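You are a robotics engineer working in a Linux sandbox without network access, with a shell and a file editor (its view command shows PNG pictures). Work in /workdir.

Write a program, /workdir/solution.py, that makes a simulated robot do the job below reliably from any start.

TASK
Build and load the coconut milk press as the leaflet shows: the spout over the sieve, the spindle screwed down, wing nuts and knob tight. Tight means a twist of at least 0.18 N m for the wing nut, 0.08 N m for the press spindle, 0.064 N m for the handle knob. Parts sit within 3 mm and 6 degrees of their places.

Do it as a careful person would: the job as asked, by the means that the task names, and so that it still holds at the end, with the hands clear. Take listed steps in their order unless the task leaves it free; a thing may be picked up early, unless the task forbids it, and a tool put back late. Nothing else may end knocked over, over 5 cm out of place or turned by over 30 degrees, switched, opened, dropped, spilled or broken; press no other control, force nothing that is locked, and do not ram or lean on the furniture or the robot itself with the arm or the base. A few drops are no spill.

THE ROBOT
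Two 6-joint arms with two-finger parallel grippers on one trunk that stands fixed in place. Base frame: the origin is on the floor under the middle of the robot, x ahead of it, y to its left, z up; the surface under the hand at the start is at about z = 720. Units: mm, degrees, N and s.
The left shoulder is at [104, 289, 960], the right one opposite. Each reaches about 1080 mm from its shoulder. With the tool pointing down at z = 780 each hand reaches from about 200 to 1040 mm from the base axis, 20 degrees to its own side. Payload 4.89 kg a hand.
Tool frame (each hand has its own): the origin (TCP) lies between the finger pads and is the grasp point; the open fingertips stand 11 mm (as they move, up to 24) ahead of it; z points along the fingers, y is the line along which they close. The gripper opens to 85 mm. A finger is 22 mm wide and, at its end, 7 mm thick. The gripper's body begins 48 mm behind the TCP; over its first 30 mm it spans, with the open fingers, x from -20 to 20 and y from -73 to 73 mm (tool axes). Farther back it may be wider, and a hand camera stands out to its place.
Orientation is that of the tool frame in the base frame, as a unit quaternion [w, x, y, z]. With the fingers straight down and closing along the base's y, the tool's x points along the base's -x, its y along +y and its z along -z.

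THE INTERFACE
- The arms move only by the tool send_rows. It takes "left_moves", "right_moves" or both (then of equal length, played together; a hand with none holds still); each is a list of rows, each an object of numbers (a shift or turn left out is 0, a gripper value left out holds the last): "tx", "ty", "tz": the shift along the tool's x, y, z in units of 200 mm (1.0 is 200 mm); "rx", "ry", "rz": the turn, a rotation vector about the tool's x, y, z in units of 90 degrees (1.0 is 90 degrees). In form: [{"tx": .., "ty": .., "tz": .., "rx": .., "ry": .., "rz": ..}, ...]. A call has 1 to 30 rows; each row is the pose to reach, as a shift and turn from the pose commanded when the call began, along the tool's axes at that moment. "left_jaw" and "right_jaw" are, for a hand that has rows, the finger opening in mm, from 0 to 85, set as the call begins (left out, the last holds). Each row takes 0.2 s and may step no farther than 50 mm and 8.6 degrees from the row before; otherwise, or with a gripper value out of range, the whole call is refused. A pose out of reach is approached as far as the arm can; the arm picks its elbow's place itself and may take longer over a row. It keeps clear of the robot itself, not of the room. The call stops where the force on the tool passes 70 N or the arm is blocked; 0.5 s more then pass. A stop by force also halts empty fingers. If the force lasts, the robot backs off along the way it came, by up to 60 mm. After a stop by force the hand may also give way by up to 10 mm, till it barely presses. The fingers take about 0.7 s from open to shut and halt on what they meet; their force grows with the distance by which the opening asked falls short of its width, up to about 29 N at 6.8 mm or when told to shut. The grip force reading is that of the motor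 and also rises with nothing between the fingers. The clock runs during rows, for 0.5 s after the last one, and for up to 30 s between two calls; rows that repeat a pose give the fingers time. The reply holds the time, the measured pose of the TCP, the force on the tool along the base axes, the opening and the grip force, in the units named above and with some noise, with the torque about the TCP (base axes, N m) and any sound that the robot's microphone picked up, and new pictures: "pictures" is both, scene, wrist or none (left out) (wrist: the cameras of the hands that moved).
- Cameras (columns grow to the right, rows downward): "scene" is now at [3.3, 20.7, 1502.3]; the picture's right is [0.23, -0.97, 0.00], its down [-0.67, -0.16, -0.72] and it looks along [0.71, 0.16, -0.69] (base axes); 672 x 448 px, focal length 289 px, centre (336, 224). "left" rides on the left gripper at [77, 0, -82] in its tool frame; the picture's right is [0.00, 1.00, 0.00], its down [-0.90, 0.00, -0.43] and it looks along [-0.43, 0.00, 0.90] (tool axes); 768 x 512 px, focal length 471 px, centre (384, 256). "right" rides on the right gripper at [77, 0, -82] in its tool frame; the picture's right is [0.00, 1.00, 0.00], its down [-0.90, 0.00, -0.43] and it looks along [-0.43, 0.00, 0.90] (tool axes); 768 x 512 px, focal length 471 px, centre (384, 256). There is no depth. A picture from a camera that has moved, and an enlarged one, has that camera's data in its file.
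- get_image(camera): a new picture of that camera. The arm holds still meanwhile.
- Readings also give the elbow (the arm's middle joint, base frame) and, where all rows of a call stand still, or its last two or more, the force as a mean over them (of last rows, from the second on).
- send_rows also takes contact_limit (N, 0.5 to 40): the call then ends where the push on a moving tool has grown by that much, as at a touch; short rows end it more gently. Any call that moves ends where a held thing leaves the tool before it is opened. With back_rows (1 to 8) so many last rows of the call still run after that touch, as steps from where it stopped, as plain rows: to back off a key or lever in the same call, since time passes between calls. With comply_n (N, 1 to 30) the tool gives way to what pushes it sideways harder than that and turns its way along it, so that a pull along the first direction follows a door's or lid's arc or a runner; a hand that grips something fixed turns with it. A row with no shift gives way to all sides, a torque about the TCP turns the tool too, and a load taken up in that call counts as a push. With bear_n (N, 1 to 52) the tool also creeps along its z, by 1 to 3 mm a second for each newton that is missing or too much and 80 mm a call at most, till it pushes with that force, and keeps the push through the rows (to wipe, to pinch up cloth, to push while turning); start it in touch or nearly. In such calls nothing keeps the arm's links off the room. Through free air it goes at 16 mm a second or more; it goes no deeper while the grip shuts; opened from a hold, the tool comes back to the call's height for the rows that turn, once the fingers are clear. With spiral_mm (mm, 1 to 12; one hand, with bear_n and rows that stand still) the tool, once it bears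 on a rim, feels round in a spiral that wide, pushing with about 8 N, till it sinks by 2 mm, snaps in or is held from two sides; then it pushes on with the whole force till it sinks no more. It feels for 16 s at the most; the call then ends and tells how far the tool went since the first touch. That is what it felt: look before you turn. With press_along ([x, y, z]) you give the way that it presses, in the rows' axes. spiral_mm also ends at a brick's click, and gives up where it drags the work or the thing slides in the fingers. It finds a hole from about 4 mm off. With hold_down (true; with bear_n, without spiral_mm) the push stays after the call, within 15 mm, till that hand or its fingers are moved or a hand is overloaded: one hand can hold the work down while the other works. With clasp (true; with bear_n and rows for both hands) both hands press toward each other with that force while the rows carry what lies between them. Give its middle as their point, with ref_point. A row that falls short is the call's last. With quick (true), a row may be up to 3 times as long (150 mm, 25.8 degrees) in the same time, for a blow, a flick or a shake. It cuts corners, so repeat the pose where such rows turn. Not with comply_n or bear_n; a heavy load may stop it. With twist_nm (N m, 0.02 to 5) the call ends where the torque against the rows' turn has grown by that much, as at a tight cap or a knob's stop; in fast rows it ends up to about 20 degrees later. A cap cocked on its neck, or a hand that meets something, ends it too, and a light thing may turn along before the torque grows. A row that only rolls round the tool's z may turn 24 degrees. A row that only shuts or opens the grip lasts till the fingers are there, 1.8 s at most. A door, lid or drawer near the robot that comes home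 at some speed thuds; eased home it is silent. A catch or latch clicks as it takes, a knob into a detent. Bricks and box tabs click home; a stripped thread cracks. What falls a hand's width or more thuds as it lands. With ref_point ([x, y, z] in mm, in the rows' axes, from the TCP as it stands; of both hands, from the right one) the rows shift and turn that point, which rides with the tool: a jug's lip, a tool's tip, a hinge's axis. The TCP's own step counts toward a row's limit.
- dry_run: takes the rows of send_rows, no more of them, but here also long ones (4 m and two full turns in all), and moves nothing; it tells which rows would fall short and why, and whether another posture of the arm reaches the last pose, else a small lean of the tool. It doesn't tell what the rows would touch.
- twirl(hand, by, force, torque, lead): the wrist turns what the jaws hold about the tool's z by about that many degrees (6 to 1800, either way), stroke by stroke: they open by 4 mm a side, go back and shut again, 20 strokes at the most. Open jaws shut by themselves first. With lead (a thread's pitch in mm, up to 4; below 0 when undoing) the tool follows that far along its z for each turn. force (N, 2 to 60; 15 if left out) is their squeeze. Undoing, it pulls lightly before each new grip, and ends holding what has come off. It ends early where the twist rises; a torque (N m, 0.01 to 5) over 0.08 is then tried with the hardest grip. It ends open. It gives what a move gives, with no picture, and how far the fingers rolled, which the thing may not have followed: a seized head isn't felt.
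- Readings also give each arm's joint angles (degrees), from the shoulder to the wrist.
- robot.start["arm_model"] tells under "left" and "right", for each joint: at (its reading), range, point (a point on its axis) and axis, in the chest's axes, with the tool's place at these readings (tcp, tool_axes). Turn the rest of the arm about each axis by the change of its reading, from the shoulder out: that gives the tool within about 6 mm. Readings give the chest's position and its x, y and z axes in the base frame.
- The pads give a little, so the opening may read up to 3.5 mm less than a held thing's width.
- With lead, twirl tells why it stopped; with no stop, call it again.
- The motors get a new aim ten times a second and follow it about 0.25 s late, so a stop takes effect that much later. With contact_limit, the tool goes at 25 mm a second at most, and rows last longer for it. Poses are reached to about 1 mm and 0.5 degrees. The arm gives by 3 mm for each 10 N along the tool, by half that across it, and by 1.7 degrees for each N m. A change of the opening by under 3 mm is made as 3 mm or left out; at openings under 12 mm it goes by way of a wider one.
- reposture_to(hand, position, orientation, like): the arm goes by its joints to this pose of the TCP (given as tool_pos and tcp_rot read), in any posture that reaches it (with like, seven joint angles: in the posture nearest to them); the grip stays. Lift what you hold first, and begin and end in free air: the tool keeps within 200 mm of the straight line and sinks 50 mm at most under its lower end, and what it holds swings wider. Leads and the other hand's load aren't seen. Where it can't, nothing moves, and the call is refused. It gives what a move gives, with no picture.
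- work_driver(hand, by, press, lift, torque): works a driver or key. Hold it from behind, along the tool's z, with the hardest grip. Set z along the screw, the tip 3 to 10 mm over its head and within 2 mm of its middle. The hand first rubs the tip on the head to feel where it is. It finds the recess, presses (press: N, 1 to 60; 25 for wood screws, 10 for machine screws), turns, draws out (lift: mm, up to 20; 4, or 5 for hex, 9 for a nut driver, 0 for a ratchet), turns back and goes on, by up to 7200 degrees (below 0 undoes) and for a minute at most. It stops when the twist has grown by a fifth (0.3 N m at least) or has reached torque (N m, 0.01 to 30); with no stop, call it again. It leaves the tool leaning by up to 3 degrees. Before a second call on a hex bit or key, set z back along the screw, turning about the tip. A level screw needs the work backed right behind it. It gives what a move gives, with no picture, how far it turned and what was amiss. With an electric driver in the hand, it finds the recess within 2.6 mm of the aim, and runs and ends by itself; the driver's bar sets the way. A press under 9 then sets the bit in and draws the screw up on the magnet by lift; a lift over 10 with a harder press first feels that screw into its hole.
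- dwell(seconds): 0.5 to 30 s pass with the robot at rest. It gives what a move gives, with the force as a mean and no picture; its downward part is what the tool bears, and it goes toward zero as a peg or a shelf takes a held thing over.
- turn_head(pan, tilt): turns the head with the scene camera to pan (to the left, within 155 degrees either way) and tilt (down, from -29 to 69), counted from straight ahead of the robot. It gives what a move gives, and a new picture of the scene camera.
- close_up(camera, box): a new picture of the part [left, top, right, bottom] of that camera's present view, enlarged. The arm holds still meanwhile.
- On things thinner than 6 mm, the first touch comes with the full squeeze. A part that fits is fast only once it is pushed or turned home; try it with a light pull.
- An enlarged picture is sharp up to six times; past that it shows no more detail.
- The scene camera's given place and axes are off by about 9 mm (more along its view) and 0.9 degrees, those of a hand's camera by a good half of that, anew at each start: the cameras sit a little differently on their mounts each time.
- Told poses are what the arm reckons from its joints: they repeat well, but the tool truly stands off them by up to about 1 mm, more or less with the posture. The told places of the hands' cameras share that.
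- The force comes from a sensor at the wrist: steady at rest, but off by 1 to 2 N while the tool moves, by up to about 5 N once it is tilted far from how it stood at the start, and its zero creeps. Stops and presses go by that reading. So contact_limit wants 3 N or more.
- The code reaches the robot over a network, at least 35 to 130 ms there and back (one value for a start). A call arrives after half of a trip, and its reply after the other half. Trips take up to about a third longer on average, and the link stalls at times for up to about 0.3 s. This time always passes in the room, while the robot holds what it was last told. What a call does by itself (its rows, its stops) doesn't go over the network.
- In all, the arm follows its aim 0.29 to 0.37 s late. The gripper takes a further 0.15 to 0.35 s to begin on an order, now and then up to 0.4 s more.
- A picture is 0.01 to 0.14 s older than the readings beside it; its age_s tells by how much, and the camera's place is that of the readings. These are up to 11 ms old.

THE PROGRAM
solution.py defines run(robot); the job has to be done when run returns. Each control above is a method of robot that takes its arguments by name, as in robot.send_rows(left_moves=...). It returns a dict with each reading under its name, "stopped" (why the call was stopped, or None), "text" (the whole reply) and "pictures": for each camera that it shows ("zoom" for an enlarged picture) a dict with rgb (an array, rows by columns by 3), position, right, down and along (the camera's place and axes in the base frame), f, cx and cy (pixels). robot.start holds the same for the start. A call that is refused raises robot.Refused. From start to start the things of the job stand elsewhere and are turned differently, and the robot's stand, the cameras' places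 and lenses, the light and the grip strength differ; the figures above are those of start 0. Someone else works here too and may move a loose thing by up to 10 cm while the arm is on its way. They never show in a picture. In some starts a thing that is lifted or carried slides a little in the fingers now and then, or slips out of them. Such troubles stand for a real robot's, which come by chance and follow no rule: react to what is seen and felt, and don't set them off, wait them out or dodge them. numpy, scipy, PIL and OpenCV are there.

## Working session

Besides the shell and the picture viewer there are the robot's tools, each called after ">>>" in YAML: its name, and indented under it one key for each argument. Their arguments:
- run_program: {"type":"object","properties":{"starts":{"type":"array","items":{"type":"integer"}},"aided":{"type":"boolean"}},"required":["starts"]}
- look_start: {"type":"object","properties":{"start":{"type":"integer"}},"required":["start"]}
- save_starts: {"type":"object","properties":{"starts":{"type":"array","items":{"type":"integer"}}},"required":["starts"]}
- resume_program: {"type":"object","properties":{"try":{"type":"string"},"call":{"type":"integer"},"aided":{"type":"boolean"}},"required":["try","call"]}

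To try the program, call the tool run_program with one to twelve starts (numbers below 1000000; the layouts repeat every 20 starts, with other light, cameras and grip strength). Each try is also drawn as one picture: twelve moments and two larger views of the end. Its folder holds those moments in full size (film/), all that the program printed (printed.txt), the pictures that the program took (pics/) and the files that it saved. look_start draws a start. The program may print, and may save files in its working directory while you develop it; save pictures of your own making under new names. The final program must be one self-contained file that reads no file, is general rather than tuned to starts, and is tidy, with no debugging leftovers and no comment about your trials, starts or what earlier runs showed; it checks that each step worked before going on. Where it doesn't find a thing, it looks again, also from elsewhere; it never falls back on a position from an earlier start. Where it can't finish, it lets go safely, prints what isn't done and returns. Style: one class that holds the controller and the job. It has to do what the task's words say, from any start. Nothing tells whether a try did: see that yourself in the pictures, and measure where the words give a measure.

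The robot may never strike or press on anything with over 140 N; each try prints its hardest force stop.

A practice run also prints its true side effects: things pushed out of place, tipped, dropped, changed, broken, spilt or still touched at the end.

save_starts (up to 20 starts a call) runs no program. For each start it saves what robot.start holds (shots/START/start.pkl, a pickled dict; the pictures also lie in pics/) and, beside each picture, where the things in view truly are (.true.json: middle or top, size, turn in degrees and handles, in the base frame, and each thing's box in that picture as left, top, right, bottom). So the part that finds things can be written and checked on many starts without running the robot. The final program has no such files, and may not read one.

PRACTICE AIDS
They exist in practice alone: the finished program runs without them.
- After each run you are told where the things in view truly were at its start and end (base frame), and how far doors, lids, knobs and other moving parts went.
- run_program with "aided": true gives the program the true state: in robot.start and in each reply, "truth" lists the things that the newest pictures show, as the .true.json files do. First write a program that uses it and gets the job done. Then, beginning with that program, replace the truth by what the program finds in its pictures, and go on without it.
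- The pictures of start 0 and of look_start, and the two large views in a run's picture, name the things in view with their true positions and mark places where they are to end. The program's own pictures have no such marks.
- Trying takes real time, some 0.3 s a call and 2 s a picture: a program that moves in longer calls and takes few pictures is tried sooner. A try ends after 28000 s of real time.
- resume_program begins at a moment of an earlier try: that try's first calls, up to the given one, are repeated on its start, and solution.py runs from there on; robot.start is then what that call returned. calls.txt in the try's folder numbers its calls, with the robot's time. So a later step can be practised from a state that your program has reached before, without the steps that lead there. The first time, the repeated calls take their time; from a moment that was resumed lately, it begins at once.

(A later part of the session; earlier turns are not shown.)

```bash
cd /workdir; sed -n 900,1240p solution.py
```

```text
    def set_jaws(self, arm, opening):
        self.send(arm, [arm.aim], opening)
        return float(self.reading(arm, 'gripper_width'))

    def let_go(self, arm):
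        held, arm.held = arm.held, None
        self.set_jaws(arm, held.way.open)

    # ---- what stands where

    def press_solids(self, without=None):
        return np.vstack([STAND.solids] + [solids_at(thing.part.solids, thing.pose)
                                           for thing in self.built.values() if thing is not without])

    def work_area(self):
        """The least and the greatest x and y of the stand and the trays. The leaflet leans behind them."""
        outlines = [carry(self.stand, lattice((-115, 115), (-140, 60), [0]))]
        outlines += [carry(tray, TRAY.edges[:, :3]) for tray in self.trays.values()]
        return np.vstack(outlines)[:, :2].min(0), np.vstack(outlines)[:, :2].max(0)

    def obstacles(self, without=None):
        solids = [solids_at(solid(0, 0, 2000, 2000), level(z=TABLE - 1))]
        solids += [solids_at(TRAY.solids, tray) for tray in self.trays.values()]
        solids += [solids_at(thing.part.solids, thing.pose) for thing in self.loose if thing is not without]
        if self.holder is not None:
            solids.append(solids_at(HOLDER, self.holder))
        if self.stand is not None:
            solids.append(solids_at(self.press_solids(without), self.stand))
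            solids.append(solids_at(LEAFLET, level(self.work_area()[1][0], self.stand[1, 3], TABLE)))
        return np.vstack(solids)

    def floor_at(self, pose):
        """The height of the surface under a pose."""
        heights = [TABLE]
        heights += [TABLE + TRAY_FLOOR for tray in self.trays.values()
                    if outside(pose[:3, 3], solids_at(TRAY.solids[:1], tray)) < 0]
        if self.stand is not None:
            boards = solids_at(STAND.solids[:2], self.stand)
            heights += list(boards[outside(pose[:3, 3], boards) < 0, 8])
        return max(heights)

    def seat_of(self, step):
        """Where a step's part has to be let go: in the part that takes it, as near its place as that
        allows, or at the start of its thread."""
        place, screw = step.place.copy(), step.part.thread
        if step.base:
            base = self.built[step.base].pose
            off = apart(base, place)
            share = max(1 - step.part.play / (off + 1e-9), 0.5) if step.part.play else 1
            place[:2, 3] += share * (base - place)[:2, 3]
            if step.part is HANDLE:
                place = place @ level(yaw=wrap(yaw_of(base), SPINDLE.period))
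        return raised(self.stand @ place, screw.turns * screw.pitch if screw else 0.0)

    # ---- looking

    def look(self, arm, part=None, pose=None):
        """A picture of the hand's camera; enlarged to a part at its pose, if one is given. The camera's
        place is taken from the tool's reading, so that what is seen and what is reached agree."""
        if part is None:
            shot = self.robot.get_image(camera=arm.name)['pictures'][arm.name]
        else:
            pixels = project(arm.camera, carry(pose, part.hull), self.tool(arm) @ arm.eye @ arm.mount)
            rows, columns = arm.camera.free.shape
            half = np.clip(max(np.ptp(pixels.real) * rows / columns, np.ptp(pixels.imag)) / 2 + 35, rows / 9, rows / 2)
            half = np.array([half * columns / rows, half])
            middle = [(axis.min() + axis.max()) / 2 for axis in (pixels.real, pixels.imag)]
            middle = np.clip(middle, half, (columns, rows) - half)
            box = np.r_[middle - half, middle + half].round(1).clip(0).tolist()
            shot = self.robot.close_up(camera=arm.name, box=box)['pictures']['zoom']
        tool = camera_of(shot).told @ inv(arm.eye)
        tool[:3, 3] = self.reading(arm, 'tool_pos')
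        picture = develop({**shot, 'position': carry(tool, arm.eye[:3, 3])}, arm.mount)
        picture.tool = tool
        for side in BOTH:
            finger = finger_points(float(self.reading(arm, 'gripper_width')), side)
            blank_out(picture, carry(picture.tool, finger[finger[:, 2] > -15]))
            blank_out(picture, carry(picture.tool, finger[abs(finger[:, 2] + 30) < 20]))
        if arm.held and part is None:
            blank_out(picture, carry(picture.tool @ arm.held.pose, arm.held.part.hull * 1.1))
        return picture

    def find_trays(self):
        """Finds the trays roughly with the scene camera: two teal patches with room for the stand between."""
        pan, tilt = next(self.glances)
        self.readings = self.robot.turn_head(pan=pan, tilt=tilt)
        picture = develop(self.readings['pictures']['scene'])
        xs, ys = np.arange(350, 1150, 10), np.arange(-750, 750, 10)
        spots = lattice(xs, ys, [TABLE])
        colours, inside = sample(picture.rgb, project(picture, spots))
        teal = (has_tint(colours, TEAL) & inside).reshape(len(xs), len(ys)).astype(np.float32)
        patch = cv2.blur(teal, (29, 29)) - cv2.blur(teal, (41, 41))
        peaks = (patch == cv2.dilate(patch, np.ones((25, 25)))) & (patch > 0.05)
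        patches = [Record(score=score, spot=spot) for score, spot in zip(patch[peaks], spots[peaks.ravel()])
                   if abs(spot[1]) < 650 and all(norm(spot - wrong[:3, 3]) > 60 for wrong in self.false_trays)]
        pairs = [(left, right) for left, right in itertools.permutations(patches, 2)
                 if (abs(left.spot - right.spot - (0, 620, 0)) < 200).all()]
        if not pairs:
            self.false_trays = []
            raise RuntimeError('the trays are not to be seen')
        pair = max(pairs, key=lambda pair: pair[0].score + pair[1].score)
        self.trays = {name: level(*one.spot) for name, one in zip(SIDES, pair)}

    def find_stand(self, arm):
        """Looks for the stand between the trays, with whatever is built on it."""
        middle = level(*np.mean([tray[:3, 3] for tray in self.trays.values()], axis=0))
        for shift, roll in ((30, 0), (30, 120), (130, -60), (-70, 60)):
            self.view(arm, middle @ level(shift, 0, 60), 420, roll)
            picture = self.look(arm)
            for thing in detect(picture, STAND, middle, 220, lambda pose: TABLE, arm.doubt):
                self.stand = on_table(thing.pose)
                if self.follow_stand(picture, (12, 12, arm.doubt)) is not None:
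                    return
        raise RuntimeError('the stand is not to be seen')

    def follow_stand(self, picture, shift=(6, 6, 0), without=None):
        """Renews the stand's place on the table from a picture. Gives its pose as seen, or None."""
        edges = np.vstack([STAND.edges] + [edges_at(thing.part.edges, thing.pose)
                                           for thing in self.built.values() if thing is not without])
        edges = in_sight(edges, self.press_solids(), (inv(self.stand) @ picture.pose)[:3, 3])
        edges = edges[trace(picture, edges_at(edges, self.stand))[2]]
        if len(edges) < 40:
            return None
        rough = home_in(picture, edges, self.stand, shift, (0, 0, 2))
        fits = [fit(picture, edges, guess, (1, 1, 0.3, 0, 0, 0.2)) for guess in (self.stand, rough)]
        pose, support = fits[int(fits[1][1] > fits[0][1] + 0.08)]
        if support < 0.35:
            return None
        self.stand = on_table(pose)
        return pose

    def calibrate_camera(self, arm):
        """Finds how the hand's camera sits on its mount, from pictures of the empty stand."""
        for rolls in ((-100, -100, -10, 80, 80), (120, 120, 30, -60, -60)):
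            pictures, poses = [], []
            for roll, distance, aside in zip(rolls, (380, 380, 290, 380, 380), (-0.38, 0.38, 0, 0.38, -0.38)):
                self.view(arm, self.stand @ level(0, -20, 90), distance, roll, aside)
                pictures.append(self.look(arm))
                rough = home_in(pictures[-1], STAND.edges, self.stand, (24, 24, 21), (0, 0, 3))
                poses.append(fit(pictures[-1], STAND.edges, rough, (5, 5, 5, 1, 1, 2))[0])
            pose, mount, support = calibrate(pictures, STAND.edges, poses)
            if support > 0.55:
                self.stand, arm.mount, arm.doubt = pose, mount, 0.0
                return
            self.find_stand(arm)
        raise RuntimeError(f'the {arm.name} camera does not agree with the arm')

    def look_down(self, middle, distance, roll):
        arm = self.nearer_first(middle)[0]
        self.view(arm, middle, distance, roll, jaw=85)
        return self.look(arm)

    def survey(self, side, middle, roll):
        """Looks at the table round a spot and renews the places of one side's tray and parts. Of two things
        that seem to be in one place, the surer one counts. Gives the picture and the parts that show."""
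        picture, tray = self.look_down(middle, 410, roll), self.trays[side]
        if apart(middle, tray) < 50:
            self.trays[side] = self.measure_tray(picture, tray)
        wanted = [step.part for step in STEPS if step.part.side == side and step.name not in self.built]
        found = []
        for thing in self.candidates(picture, {id(part): part for part in wanted}.values(), middle, 290):
            missing = len(kind(found, thing.part)) < sum(part is thing.part for part in wanted)
            taken = any(apart(thing.pose, other.pose) < thing.part.core + other.part.core - 4 for other in found)
            if missing and not taken:
                found.append(thing)
        self.loose = found + [thing for thing in self.loose if not kind(found, thing.part)]
        if self.holder is None and kind(found, SPINDLE):
            self.holder = kind(found, SPINDLE)[0].pose
        return picture, found

    def candidates(self, picture, parts, middle, radius, doubt=0.0):
        """What seems to be one of the parts within radius of middle, the likeliest first."""
        low, high = self.work_area()
        seen = [thing for part in parts
                for thing in detect(picture, part, level(*middle[:3, 3] + 2 * UP), radius, self.floor_at, doubt)
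                if (low - (100, 170) < thing.pose[:2, 3]).all() and (thing.pose[:2, 3] < high + (55, 170)).all()
                and all(apart(thing.pose, other.pose) > 15 for other in kind(self.refuted, part))]
        return sorted(seen, key=lambda thing: 0.2 * (self.floor_at(thing.pose) > TABLE + TRAY_FLOOR) - thing.margin)

    @staticmethod
    def measure_tray(picture, tray):
        fits = [fit(picture, TRAY.edges, guess, (3, 3, 0, 0, 0, 1))
                for guess in (tray, home_in(picture, TRAY.edges, tray, (80, 80, 0), (0, 0, 90)))]
        pose, support = best_of(fits)
        return pose if support > 0.4 else tray

    def find(self, part):
        """A loose part of this kind, on its tray or else anywhere on the table. Where it isn't plainly to be
        seen, whatever might be it, upright or fallen, gets a closer look."""
        tray, sign, visited, seen = self.trays[part.side], SIDES[part.side], [], []
        shapes = [part] + [one for one in FALLEN if one.upright is part]
        views = ((tray, 0), (tray, 140), (self.stand, -60 * sign), (level(-160, 140 * sign) @ tray, 0),
                 (self.stand, 120 * sign), (level(-200) @ self.stand, 0), (level(-160, -120 * sign) @ tray, 0),
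                 (level(40, 200 * sign) @ tray, 0), *((one, -100) for one in self.trays.values()))
        for count, (middle, roll) in enumerate(views):
            picture, found = self.survey(part.side, middle, roll)
            for thing in kind(found, part):
                if thing.margin > 0.1 or count < 2 and not kind(self.refuted, part):
                    return thing
            self.loose = [thing for thing in self.loose if thing.part is not part]
            suspects = (thing for thing in (self.candidates(picture, shapes, middle, 290) if count else ())
                        if all(apart(thing.pose, other.pose) > 25 for other in visited))
            for suspect in itertools.islice(suspects, 2):
                visited.append(suspect)
                seen += self.look_closer(shapes, suspect)
                if any(score > 0.12 for _, score in seen):
                    return best_of(seen)[0]
        if not seen:
            self.refuted = []
            raise RuntimeError('it is not to be seen')
        return best_of(seen)[0]

    def look_closer(self, shapes, suspect):
        """The things of these shapes that show from close above a suspect, each with a score. A thing that is
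        upright, or right on the surface, is likelier; none is inside another, except in the pan."""
        middle = level(*carry(suspect.pose, suspect.part.hull).mean(0)[:2], self.floor_at(suspect.pose))
        picture = self.look_down(middle, 250, 0)
        return [(thing, thing.margin - doubt / 200 - (0.1 if thing.part.upright else 0))
                for doubt in (0, 20) for thing in self.candidates(picture, shapes, middle, 50, doubt)
                if all(apart(thing.pose, other.pose) > other.part.core or thing.part.core > other.part.core + 5
                       for other in self.loose if other.part is not PAN)]

    def inspect(self, arm, thing):
        """The pose of a part on the stand, as seen from where the hand is; None if it doesn't show."""
        part = thing.part
        stand = self.follow_stand(self.look(arm), without=thing)
        if stand is None:
            self.find_stand(arm)
            return None
        expected = stand @ thing.pose
        picture = self.look(arm, part, expected)
        edges = in_sight(part.edges, solids_at(self.press_solids(thing), inv(thing.pose)),
                         (inv(expected) @ picture.pose)[:3, 3])
        turn = part.period / 2 if part.thread else min(part.period, 8)
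        pose, support = measure(picture, altered(part, edges=edges), expected, (8, 8, 8), (0, 0, turn))
        if support > 0.3 and shows_tint(picture, carry(pose, part.probe), part.tint[:2]):
            return self.stand @ inv(stand) @ pose
        return None

    def measure_held(self, arm):
        """Renews the pose of the held part in the fingers, where it may have slid."""
        held = arm.held
        picture = self.look(arm, held.part, self.tool(arm) @ held.pose)
        pose, support = measure(picture, held.model, picture.tool @ held.pose, (12, 0, 12), (0, 16, 0), picture.tool)
        if support > 0.3:
            held.pose = inv(picture.tool) @ pose

    # ---- handling

    def approach(self, thing, way, places):
        """Brings a hand over a loose thing, ready to take it to one of the places, and measures the thing
        from there. Gives the arm, the tool's pose in the thing's frame and the index of the place, or None
        where no grip is free."""
        part = thing.part
        places = [place @ inv(part.rest) for place in places]
        for _ in range(3):
            for arm in self.nearer_first(thing.pose):
                plan = plan_carry(arm, part, way, thing.pose, places, self.obstacles(thing))
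                if plan:
                    break
            else:
                return None
            hold, index = plan
            self.travel(arm, raised(thing.pose @ hold, part.height - way.tips + 35), way.open)
            picture = self.look(arm, part, thing.pose)
            seen, support = measure(picture, part, thing.pose, (8, 8, 4), part.sway)
            if support < part.support:
                self.forget(thing)
                self.refuted.append(thing)
                raise RuntimeError('it is not where it was seen')
            change, thing.pose = inv(thing.pose) @ seen, seen
            if norm(change[:3, 3]) < 4 and norm(turn_of(change)) < 6:
                break
        return arm, hold, index

    def pick_up(self, thing, way, places):
        """Takes a loose thing so that it can go to one of the places. Gives the arm and the index of
        that place, or None where no grip is free."""
        ready = self.approach(thing, way, places)
        if not ready:
            return None
        arm, hold, index = ready
        part, goal = thing.part, thing.pose @ hold
        self.move(arm, raised(goal, part.height - way.tips + 6))
        self.lower(arm, goal, 3)
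        self.forget(thing)
        tool = self.tool(arm)
        if tool[2, 3] > goal[2, 3] + 2.5:
            raise RuntimeError('the fingers met something on the way down')
        width = self.set_jaws(arm, way.squeeze)
        if abs(width - way.width) > 2.5:
            self.set_jaws(arm, way.open)
            raise RuntimeError('the fingers did not close on it')
        source = thing.pose @ part.rest
        arm.held = Record(part=part.upright or part, model=part.in_hand if part.upright else part, way=way,
                          width=width, pose=inv(tool) @ source, source=source)
        self.lift(arm, 28)
        return arm, index

    def forget(self, thing):
        self.loose = [other for other in self.loose if other is not thing]

    def free_spots(self, part, near, without=None):
        """Poses on the part's tray where it and the hand have room, the nearest first."""
        if part is SPINDLE:
            return [self.holder]
        tray, solids = self.trays[part.side], self.obstacles(without)
        spots = carry(tray, lattice(ticks(110, 10), ticks(120, 10), [TRAY_FLOOR]))
        poses = [level(*spot, yaw_of(near)) for spot in sorted(spots, key=lambda spot: norm(spot - near[:3, 3]))]
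        hand = carry(level(yaw=180) @ holding(part.grip, 36 if part.upright else 0), part.grip.points)
        room = np.vstack([part.hull[::2], [(0, 0, 0)], hand])
        free = (pose @ part.rest for pose in poses if not needed_rise(carry(pose, room), solids, 8, 0))
        return list(itertools.islice(free, 8))

    def set_down(self, arm, spot):
        """Puts the held part down at a free spot."""
        held = arm.held
        self.travel(arm, raised(spot @ inv(held.pose), 30))
        self.measure_held(arm)
        self.move(arm, raised(spot @ inv(held.pose), 28))
        self.lower(arm, raised(spot @ inv(held.pose), -2), 8)
        self.let_go(arm)
        self.loose.append(Record(part=held.part, pose=spot))
        self.lift(arm, min(held.part.height, 45) + 10)

    def drag(self, arm, thing, start, goal):
        """Presses lightly on a thing that the fingers can't get round, and drags it from start to goal."""
        part = thing.part
        plan = plan_carry(arm, part, part.push, start, [goal], self.obstacles(thing))
        if plan is None:
            raise RuntimeError('no hand can get at it')
        self.travel(arm, raised(start @ plan[0], part.entry + 15), 0)
        self.lower(arm, raised(start @ plan[0], -3), 18)
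        arm.aim, way = self.tool(arm), (goal - start)[:3, 3]
        way += 0.7 * way / max(norm(way), 0.7)
        self.send(arm, [level(*(share * way - UP)) @ arm.aim for share in (0, 0, 0.25, 0.5, 0.75, 1, 1)])
        self.lift(arm, part.entry + 15)

    def drag_clear(self, thing):
        """Drags a thing away from what is close to it, and tells whether a hand could get at it."""
        ready = thing.part.push and self.approach(thing, thing.part.push, [thing.pose @ thing.part.rest])
```

```bash
cd /workdir; sed -n 1240,1520p solution.py
```

```text
        ready = thing.part.push and self.approach(thing, thing.part.push, [thing.pose @ thing.part.rest])
        if ready:
            solids = self.obstacles(thing)
            solids = solids[solids[:, 8] > thing.pose[2, 3] + 4]
            goals = [level(*shift) @ thing.pose for shift in ring(25, 0)[:, :2]]
            goal = max(goals, key=lambda goal: clearance(carry(goal, thing.part.hull), solids).min())
            self.drag(ready[0], thing, thing.pose, goal)
            thing.pose = goal
        return bool(ready)

    def shift(self, thing):
        """Takes a thing to a free spot, and tells whether a hand could get at it. One that has fallen over
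        is stood up, or else laid with its top toward the robot."""
        part, choices = thing.part.upright or thing.part, []
        if part is not SPINDLE:
            yaws = range(0, 360, 30) if thing.part.upright and not part.period else [0]
            choices.append([spot @ level(yaw=yaw) for spot in self.free_spots(part, thing.pose, thing) for yaw in yaws])
        if thing.part.upright:
            choices.append([spot for yaw in (180, 155, 205)
                            for spot in self.free_spots(thing.part, level(*thing.pose[:3, 3], yaw), thing)])
        for spots, way in itertools.product(choices, thing.part.spare):
            taken = self.pick_up(thing, way, spots)
            if taken:
                self.set_down(taken[0], spots[taken[1]])
                return True
        return False

    def fetch(self, step):
        """Takes a step's part, after shifting it where it has fallen over or lies too close to something.
        Gives the arm and the turn of the part on its seat."""
        part = step.part
        spacing = SPINDLE.period if part is HANDLE else 15 if part.thread else part.period or 15
        turns = [level(yaw=yaw) for yaw in range(0, 360, spacing)]
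        places = [self.seat_of(step) @ turn for turn in turns]
        for _ in range(3):
            thing, self.astray = self.astray or self.find(part), None
            taken = (thing.part is part or part is SPINDLE) and self.pick_up(thing, thing.part.grip, places)
            if taken:
                return taken[0], turns[taken[1]]
            if not self.shift(thing) and not self.drag_clear(thing):
                break
        self.refuted.append(thing)
        raise RuntimeError('no hand can get at it')

    def hover(self, arm, step, turn):
        self.travel(arm, raised(self.seat_of(step) @ turn @ inv(arm.held.pose), step.part.entry + 25))
        self.measure_held(arm)

    def put_in(self, arm, step, turn):
        """Brings the held part onto its seat and lets go. Where it meets a rim, it tries again all round."""
        held, part = arm.held, step.part
        for spread in (0.9, 1.6):
            self.hover(arm, step, turn)
            if self.follow_stand(self.look(arm)) is None:
                self.find_stand(arm)
                self.hover(arm, step, turn)
            goal = self.seat_of(step) @ turn @ inv(held.pose)
            fall = needed_rise(carry(goal, held.way.points), self.obstacles(), 2.5, 1.5)
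            if fall > part.fall + 2 or posture(arm, goal)[1] < 2 or abs(posture(arm, goal)[0]) > ROLL_LIMIT + 6:
                raise RuntimeError('it lies badly in the fingers')
            goal, left = raised(goal, fall), max(part.entry - fall, 0)
            self.move(arm, raised(goal, left + 7))
            for shift in [(0, 0)] + [(spread * sine(90 - angle), spread * sine(angle)) for angle in range(0, 360, 60)]:
                self.lower(arm, level(*shift, left + 2.5) @ goal, 0)
                left = self.ease_down(arm, level(*shift) @ goal, 0 if fall else 2)
                if left < 2 or part is BEAM and left < part.entry - 8:
                    self.let_go(arm)
                    self.lift(arm, max(part.height - held.way.tips, 10) + 35)
                    return
            self.lift(arm, part.entry + 5)
        raise RuntimeError('it does not go into its place')

    def twist(self, plan, heading):
        """Takes the tool to a heading and gives the torque about the thread's axis that acts on it there."""
        arm = plan.arm
        self.send(arm, [stance(plan, heading, 0)] * 2)
        lever = (self.tool(arm)[:3, 3] - plan.axis[:3, 3]) / 1000
        return (self.reading(arm, 'wrist_torque') + np.cross(lever, self.reading(arm, 'contact_force')))[2]

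    def plan_screwing(self, step, arms):
        thing = self.built[step.name]
        place = self.stand @ level(*thing.pose[:2, 3], step.place[2, 3])
        plan = plan_turning(arms, step.part, place, self.obstacles(thing))
        if plan is None:
            raise RuntimeError('no hand can turn it')
        return plan

    def swing(self, plan, start, end, feed, rate, **options):
        """Turns the tool about a thread's axis from heading to heading while it sinks by feed, and tells
        whether it got there."""
        count = int(abs(end - start) / (rate if plan.upright else min(rate, 8))) + 1
        shares = np.linspace(0, 1, count + 1)[1:]
        heights = (1 - shares) * feed if feed > 0 else -shares * feed
        poses = [stance(plan, start + share * (end - start), height) for share, height in zip(shares, heights)]
        return self.send(plan.arm, poses, **options)

    def grasp(self, plan, way, heading, height):
        """Shuts the fingers on a threaded part, and moves the axis of the turn to where it pulls them."""
        idle = self.reading(plan.arm, 'contact_force')
        if abs(self.set_jaws(plan.arm, way.squeeze) - way.width) > 3:
            raise RuntimeError('the fingers did not close on it')
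        pull = (self.reading(plan.arm, 'contact_force') - idle)[:2]
        if norm(pull) > 1.5:
            plan.axis = level(*(GIVE * pull).clip(-1.5, 1.5)) @ plan.axis
            self.send(plan.arm, [stance(plan, heading, height)])

    def run_down(self, plan, part, start, feed, slowly):
        """One stroke down the thread. Gives the heading reached and whether the twist has risen. The
        sensor's offset changes along the stroke of a leaning tool, which calls for a wider limit."""
        limit = part.thread.snug if slowly or plan.upright else 0.25
        self.grasp(plan, part.grip, start, feed)
        if self.swing(plan, start, plan.last, feed, 6 if slowly else 23.5, twist_nm=limit):
            return plan.last, False
        return start - (start + 10 - yaw_of(self.tool(plan.arm))) % 360 + 10, True

    def tighten(self, plan, part, heading, start):
        """Goes back from heading to start, noting what the sensor shows with open fingers, and turns the
        part on in small steps until the twist is felt or the pads slip. Gives the heading reached and the
        twist that the part has taken: what of it goes when the fingers open."""
        screw, ends, idle, felt = part.thread, (max(plan.last, start - 45), start), [], []
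        self.send(plan.arm, [stance(plan, heading, 0)])
        for one, other in zip((heading, *ends), ends):
            self.swing(plan, one, other, 0.0, 23.5)
            idle.append(self.twist(plan, other))
        self.grasp(plan, part.grip, start, 0)
        for heading in np.arange(start - screw.step, ends[0] - 1, -screw.step):
            felt.append(self.twist(plan, heading) - np.interp(heading, ends, idle))
            if felt[-1] > screw.twist:
                break
        peak = felt[-1] if felt[-1] > screw.twist else np.mean(sorted(felt)[-3:])
        self.set_jaws(plan.arm, screw.open)
        left = self.twist(plan, heading) - np.interp(heading, ends, idle)
        return heading, peak - max(left, 0)

    def screw_down(self, arm, step):
        """Runs a part down its thread, stroke by stroke, and tightens it by the twist that is felt."""
        thing, part, screw = self.built[step.name], step.part, step.part.thread
        plan, heading, snug, taken = self.plan_screwing(step, [arm]), None, False, 0.0
        most = max(thing.turned, 360 * screw.turns) + 720
        while taken < 0.75 * screw.twist:
            if thing.turned > most:
                raise RuntimeError('it does not get tight')
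            start = plan.first - (plan.first - yaw_of(self.stand @ thing.pose)) % 180 if part is NUT else plan.first
            feed = screw.pitch * (start - plan.last) / 360 + 0.3
            if heading is None:
                self.travel(arm, stance(plan, start, feed + 42), screw.open)
                self.lower(arm, stance(plan, start, feed), 3)
                if self.tool(arm)[2, 3] > stance(plan, start, feed)[2, 3] + 2:
                    raise RuntimeError('the fingers met something on the way down')
                self.send(arm, [stance(plan, start, feed)])
            elif not snug:
                self.swing(plan, heading, start, -feed, 23.5)
            try:
                if snug:
                    (heading, taken), snug = self.tighten(plan, part, heading, start), False
                else:
                    near_end = thing.turned + start - plan.last > 360 * screw.turns - 90
                    heading, snug = self.run_down(plan, part, start, feed, near_end)
            finally:
                self.set_jaws(arm, screw.open)
            thing.turned += start - heading
            thing.pose = thing.pose @ level(yaw=heading - start)
            thing.pose[2, 3] = step.place[2, 3] + screw.pitch * max(screw.turns - thing.turned / 360, 0)
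        self.lift(arm, 42)
        if thing.turned < 360 * (screw.turns - 0.5):
            raise RuntimeError(f'it binds after {thing.turned / 360:.1f} turns')
        print(f'{step.name}: tight with {taken:.2f} N m after {thing.turned / 360:.1f} turns')

    # ---- the job

    def check(self, arm, step, slack, rolls):
        """Makes sure that a part sits on its seat, from where the hand is (None) or with these rolls of
        the hand. Otherwise the part is dragged there, or counts as loose again."""
        thing, part, seen = self.built[step.name], step.part, None
        for roll in rolls:
            if roll is not None:
                self.view(arm, raised(self.stand @ thing.pose, part.height), 180, roll, jaw=85)
            pose = self.inspect(arm, thing)
            if pose is None:
                continue
            seen, seat = pose, self.seat_of(step)
            proud = abs((seen - self.stand @ thing.pose)[2, 3])
            askew = max(tilt_of(seen), abs(wrap(yaw_of(seen) - yaw_of(seat))) if part is PAN else 0)
            if apart(seen, seat) < (slack if part.play else 2.8) and proud < 2.8 and askew < 4.5:
                seen = inv(self.stand) @ seen
                thing.pose = level(*seen[:2, 3], thing.pose[2, 3], yaw_of(seen))
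                return
        if part.thread and 1 < thing.turned / 360 < part.thread.turns + 2:
            return
        if seen is not None and part.fall and apart(seen, seat) < 8:
            self.drag(arm, thing, level(*seen[:2, 3], seat[2, 3]), level(*seat[:3, 3]))
        else:
            del self.built[step.name]
            if seen is not None:
                self.astray = Record(part=part, pose=seen)
                self.loose.append(self.astray)
        raise RuntimeError('it does not sit right')

    def do(self, step, slack):
        """One attempt at a step, from the state that it is in. A part that has left the fingers over its
        seat, let go or not, counts as built until the check shows otherwise."""
        arm, rolls = self.arms[step.part.side], (0, -70, 70)
        if step.name not in self.built:
            arm, turn = self.fetch(step)
            held, rolls = arm.held, (None, -70, 70)
            try:
                self.put_in(arm, step, turn)
            finally:
                seat = self.seat_of(step) @ turn
                if not arm.held and apart(self.tool(arm) @ held.pose, seat) < 20:
                    self.built[step.name] = Record(part=step.part, pose=inv(self.stand) @ seat, turned=0.0)
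        self.check(arm, step, slack, rolls)
        if step.part.thread:
            turner = self.plan_screwing(step, [arm, self.other(arm)]).arm
            if turner is not arm:
                self.check(turner, step, slack, (0, -70, 70))
            self.screw_down(turner, step)
            self.check(turner, step, slack, (None,))

    def clear_hands(self):
        """Puts down what the hands hold and takes them up from the work."""
        for arm in self.arms.values():
            if arm.held:
                spots = [arm.held.source]
                if self.floor_at(arm.held.source) > TABLE + TRAY_FLOOR:
                    spots = self.free_spots(arm.held.part, arm.held.source) + spots
                self.set_down(arm, spots[0])
            if not arm.parked and self.tool(arm)[2, 3] < TABLE + 260:
                self.lift(arm, 40)

    def park_both(self):
        for arm in self.arms.values():
            self.park(arm)

    def prepare(self):
        self.park_both()
        self.find_trays()
        self.find_stand(self.arms['right'])
        for side in ('right', 'left'):
            self.calibrate_camera(self.arms[side])
            rough = self.trays[side]
            for roll in (0, 140, -100):
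                self.survey(side, rough, roll)
                if self.trays[side] is not rough:
                    break
            else:
                self.false_trays.append(rough)
                raise RuntimeError(f'the {side} tray is not where it seemed to be')

    def persist(self, name, attempt):
        """Repeats an attempt, which is given the slack that it may leave (mm), and tells whether it worked."""
        for count, slack in enumerate([1.8, 2.3] + [2.8] * 6):
            try:
                if count:
                    self.clear_hands()
                attempt(slack)
                return True
            except (RuntimeError, ValueError, self.robot.Refused) as setback:
                print(f'{name}: {setback}')
        return False

    def run(self):
        to_do = list(STEPS)
        if self.persist('first look', lambda _: self.prepare()):
            while to_do and self.persist(to_do[0].name, lambda slack: self.do(to_do[0], slack)):
                to_do.pop(0)
        if to_do:
            self.persist('letting go', lambda _: self.clear_hands())
        self.persist('hands clear', lambda _: self.park_both())
        print('Not done: ' + ', '.join(step.name for step in to_do) if to_do else 'The press is built and loaded.')


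def run(robot):
    PressBuilder(robot).run()
```

```bash
cd /workdir/runs/052_start147; grep -n -i -E "plunger|slip" log.txt | head -40; wc -l log.txt; ls pics | wc -l; ls pics | sed -n 1,400p | tr '\n' ' ' | cut -c1-3000
```

```text
28:  17   31.3 loose beam (798.3 -281.6 724.0 y75.4 t0.0) knob (569.9 -217.8 724.0 y-0.0 t0.0) plunger (628.6 -159.3 724.0 y-0.0 t0.0) spindle (713.4 -171.4 724.0 y17.6 t0.0) nut (696.3 -383.2 724.0 y-6.8 t0.0) nut (647.0 -223.5 724.0 y0.2 t0.0) handle (729.5 -270.9 724.0 y53.7 t0.0) tray (696.3 -256.4 720.0 y75.3 t0.0)
217: 118  231.2 FETCH plunger
224: 121  236.0   loose beam (798.7 -280.8 724.0 y75.4 t0.0) knob (570.1 -217.2 724.0 y-0.0 t0.0) plunger (628.9 -158.6 724.0 y-0.0 t0.0) nut (647.3 -222.7 724.0 y0.1 t0.0) spindle (713.8 -170.5 724.0 y13.0 t0.0) nut (696.8 -382.5 724.0 y-6.5 t0.0) handle (729.9 -270.2 724.0 y50.2 t0.0) tray (696.7 -255.6 720.0 y75.4 t0.0)
225: 121  236.0  found wooden plunger rest 0 (628.9 -158.6 724.0 y-0.0 t0.0) margin 0.40 TRUE (629.0 -160.0 724.0 y-105.0 t0.0) tilt 0
226: 121  236.0  PICK_UP wooden plunger
227: 121  236.0   APPROACH wooden plunger
230: 123  241.0    measure wooden plunger  exp (628.9 -158.6 724.0 y-0.0 t0.0) got (629.0 -159.1 724.0 y-0.0 t0.0) sup 0.74 TRUE (629.0 -160.0 724.0 y-105.0 t0.0) tilt 0
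239: 130  252.6  !! set_down it slipped out of the fingers
242: 131  255.1 FETCH plunger
274: 146  324.9   LOOK_CLOSER wooden plunger
279: 149  340.5   closer at (791.7 -232.2 724.0 y-13.7 t14.1) wooden plunger rest 26 margin 0.20 TRUE (669.0 -82.0 691.0 y49.0 t0.0) tilt 124
280: 149  340.5   LOOK_CLOSER wooden plunger
283: 151  346.2   closer at (662.0 -78.0 717.9 y-162.2 t8.7) wooden plunger rest 26 margin 0.07 TRUE (669.0 -82.0 691.0 y49.0 t0.0) tilt 124
298: 158  381.9   LOOK_CLOSER wooden plunger
301: 160  393.6   closer at (709.9 314.5 723.9 y-92.8 t5.7) wooden plunger rest 12 margin 0.01 TRUE (669.0 -82.0 691.0 y49.0 t0.0) tilt 124
311: 163  402.8 FETCH plunger
343: 178  481.0   LOOK_CLOSER wooden plunger
348: 181  497.5   closer at (792.3 -228.4 724.2 y-13.3 t14.2) wooden plunger rest 26 margin 0.21 TRUE (669.0 -82.0 691.0 y49.0 t0.0) tilt 124
349: 181  497.5   LOOK_CLOSER wooden plunger
352: 183  501.7   closer at (813.6 -211.8 709.3 y-12.7 t10.8) wooden plunger rest 26 margin 0.15 TRUE (669.0 -82.0 691.0 y49.0 t0.0) tilt 124
357: 185  508.7   LOOK_CLOSER wooden plunger
360: 187  519.7   closer at (745.0 -255.0 723.3 y-29.8 t12.9) wooden plunger rest 26 margin 0.00 TRUE (669.0 -82.0 691.0 y49.0 t0.0) tilt 124
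371: 192  537.1   LOOK_CLOSER wooden plunger
374: 194  548.4   closer at (709.7 314.5 723.9 y-94.9 t5.5) wooden plunger rest 12 margin 0.04 TRUE (669.0 -82.0 691.0 y49.0 t0.0) tilt 124
384: 197  557.4 FETCH plunger
394: 201  575.6   LOOK_CLOSER wooden plunger
397: 203  588.2   closer at (724.3 -90.0 719.9 y-24.0 t9.3) wooden plunger rest 12 margin 0.03 TRUE (669.0 -82.0 691.0 y49.0 t0.0) tilt 124
420: 214  641.3   LOOK_CLOSER wooden plunger
425: 217  657.7   closer at (796.0 -216.6 724.1 y-13.8 t14.3) wooden plunger rest 26 margin 0.21 TRUE (669.0 -82.0 691.0 y49.0 t0.0) tilt 124
426: 217  657.7   LOOK_CLOSER wooden plunger
429: 219  662.8   closer at (659.6 -77.5 720.3 y-169.6 t7.0) wooden plunger rest 26 margin 0.07 TRUE (669.0 -82.0 691.0 y49.0 t0.0) tilt 124
444: 226  696.1   LOOK_CLOSER wooden plunger
447: 228  706.7   closer at (712.0 302.9 723.4 y-86.9 t7.7) wooden plunger rest 26 margin 0.03 TRUE (669.0 -82.0 691.0 y49.0 t0.0) tilt 124
457: 231  715.9 FETCH plunger
479: 241  762.2   LOOK_CLOSER wooden plunger
482: 243  772.1   closer at (824.4 -342.4 720.1 y-2.7 t8.8) wooden plunger rest 26 margin 0.01 TRUE (669.0 -82.0 691.0 y49.0 t0.0) tilt 124
493: 248  795.6   LOOK_CLOSER wooden plunger
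498: 251  809.3   closer at (812.5 -212.3 709.9 y-12.8 t11.0) wooden plunger rest 26 margin 0.16 TRUE (669.0 -82.0 691.0 y49.0 t0.0) tilt 124
499: 251  809.3   LOOK_CLOSER wooden plunger
502: 253  813.6   closer at (661.0 -76.2 719.2 y-163.2 t10.0) wooden plunger rest 26 margin 0.05 TRUE (669.0 -82.0 691.0 y49.0 t0.0) tilt 124
864 log.txt
296
000_left.json 000_left.png 000_right.json 000_right.png 000_scene.json 000_scene.png 004_scene.json 004_scene.png 006_right.json 006_right.png 009_right.json 009_right.png 011_right.json 011_right.png 014_right.json 014_right.png 016_right.json 016_right.png 019_right.json 019_right.png 021_right.json 021_right.png 025_left.json 025_left.png 028_left.json 028_left.png 030_left.json 030_left.png 033_left.json 033_left.png 035_left.json 035_left.png 038_left.json 038_left.png 040_left.json 040_left.png 043_zoom.json 043_zoom.png 050_zoom.json 050_zoom.png 059_left.json 059_left.png 062_zoom.json 062_zoom.png 077_left.json 077_left.png 079_left.json 079_left.png 082_zoom.json 082_zoom.png 085_left.json 085_left.png 088_left.json 088_left.png 091_left.json 091_left.png 094_zoom.json 094_zoom.png 103_zoom.json 103_zoom.png 110_left.json 110_left.png 113_zoom.json 113_zoom.png 119_zoom.json 119_zoom.png 128_left.json 128_left.png 130_left.json 130_left.png 132_zoom.json 132_zoom.png 139_zoom.json 139_zoom.png 148_right.json 148_right.png 151_zoom.json 151_zoom.png 162_right.json 162_right.png 164_right.json 164_right.png 168_left.json 168_left.png 172_right.json 172_right.png 176_left.json 176_left.png 178_left.json 178_left.png 182_right.json 182_right.png 184_right.json 184_right.png 186_right.json 186_right.png 189_right.json 189_right.png 192_left.json 192_left.png 195_left.json 195_left.png 198_right.json 198_right.png 201_right.json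 201_right.png 203_right.json 203_right.png 207_left.json 207_left.png 210_right.json 210_right.png 214_left.json 214_left.png 216_left.json 216_left.png 220_right.json 220_right.png 222_right.json 222_right.png 224_right.json 224_right.png 227_right.json 227_right.png 229_right.json 229_right.png 232_left.json 232_left.png 235_left.json 235_left.png 238_right.json 238_right.png 240_right.json 240_right.png 242_right.json 242_right.png 245_right.json 245_right.png 248_left.json 248_left.png 251_right.json 251_right.png 255_left.json 255_left.png 257_left.json 257_left.png 261_right.json 261_right.png 263_right.json 263_right.png 265_right.json 265_right.png 267_right.json 267_right.png 271_left.json 271_left.png 273_left.json 273_left.png 276_right.json 276_right.png 278_right.json 278_right.png 281_right.json 281_right.png 284_left.json 284_left.png 287_right.json 287_right.png 289_right.json 289_right.png 293_left.json 293_left.png 295_left.json 295_left.png 298_right.json 298_right.png 301_right.json 301_right.png 303_right.json 303_right.png 305_right.json 305_right.png 308_left.json 308_left.png 310_left.json 310_left.png 314_right.json 314_right.png 316_right.json 316_right.png 318_right.json 318_right.png 321_left.json 321_left.png 324_right.json 324_right.png 328_left.json 328_left.png 330_left.json 330_left.png 333_right.json 333_right.png 335_right.json 335_right.png 337_right.json 337_right.png 340_right.json 340_right.png 343_left.json 343_left.png 346_right.json 346_right.png 348_right.json 348_right.png 3
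```

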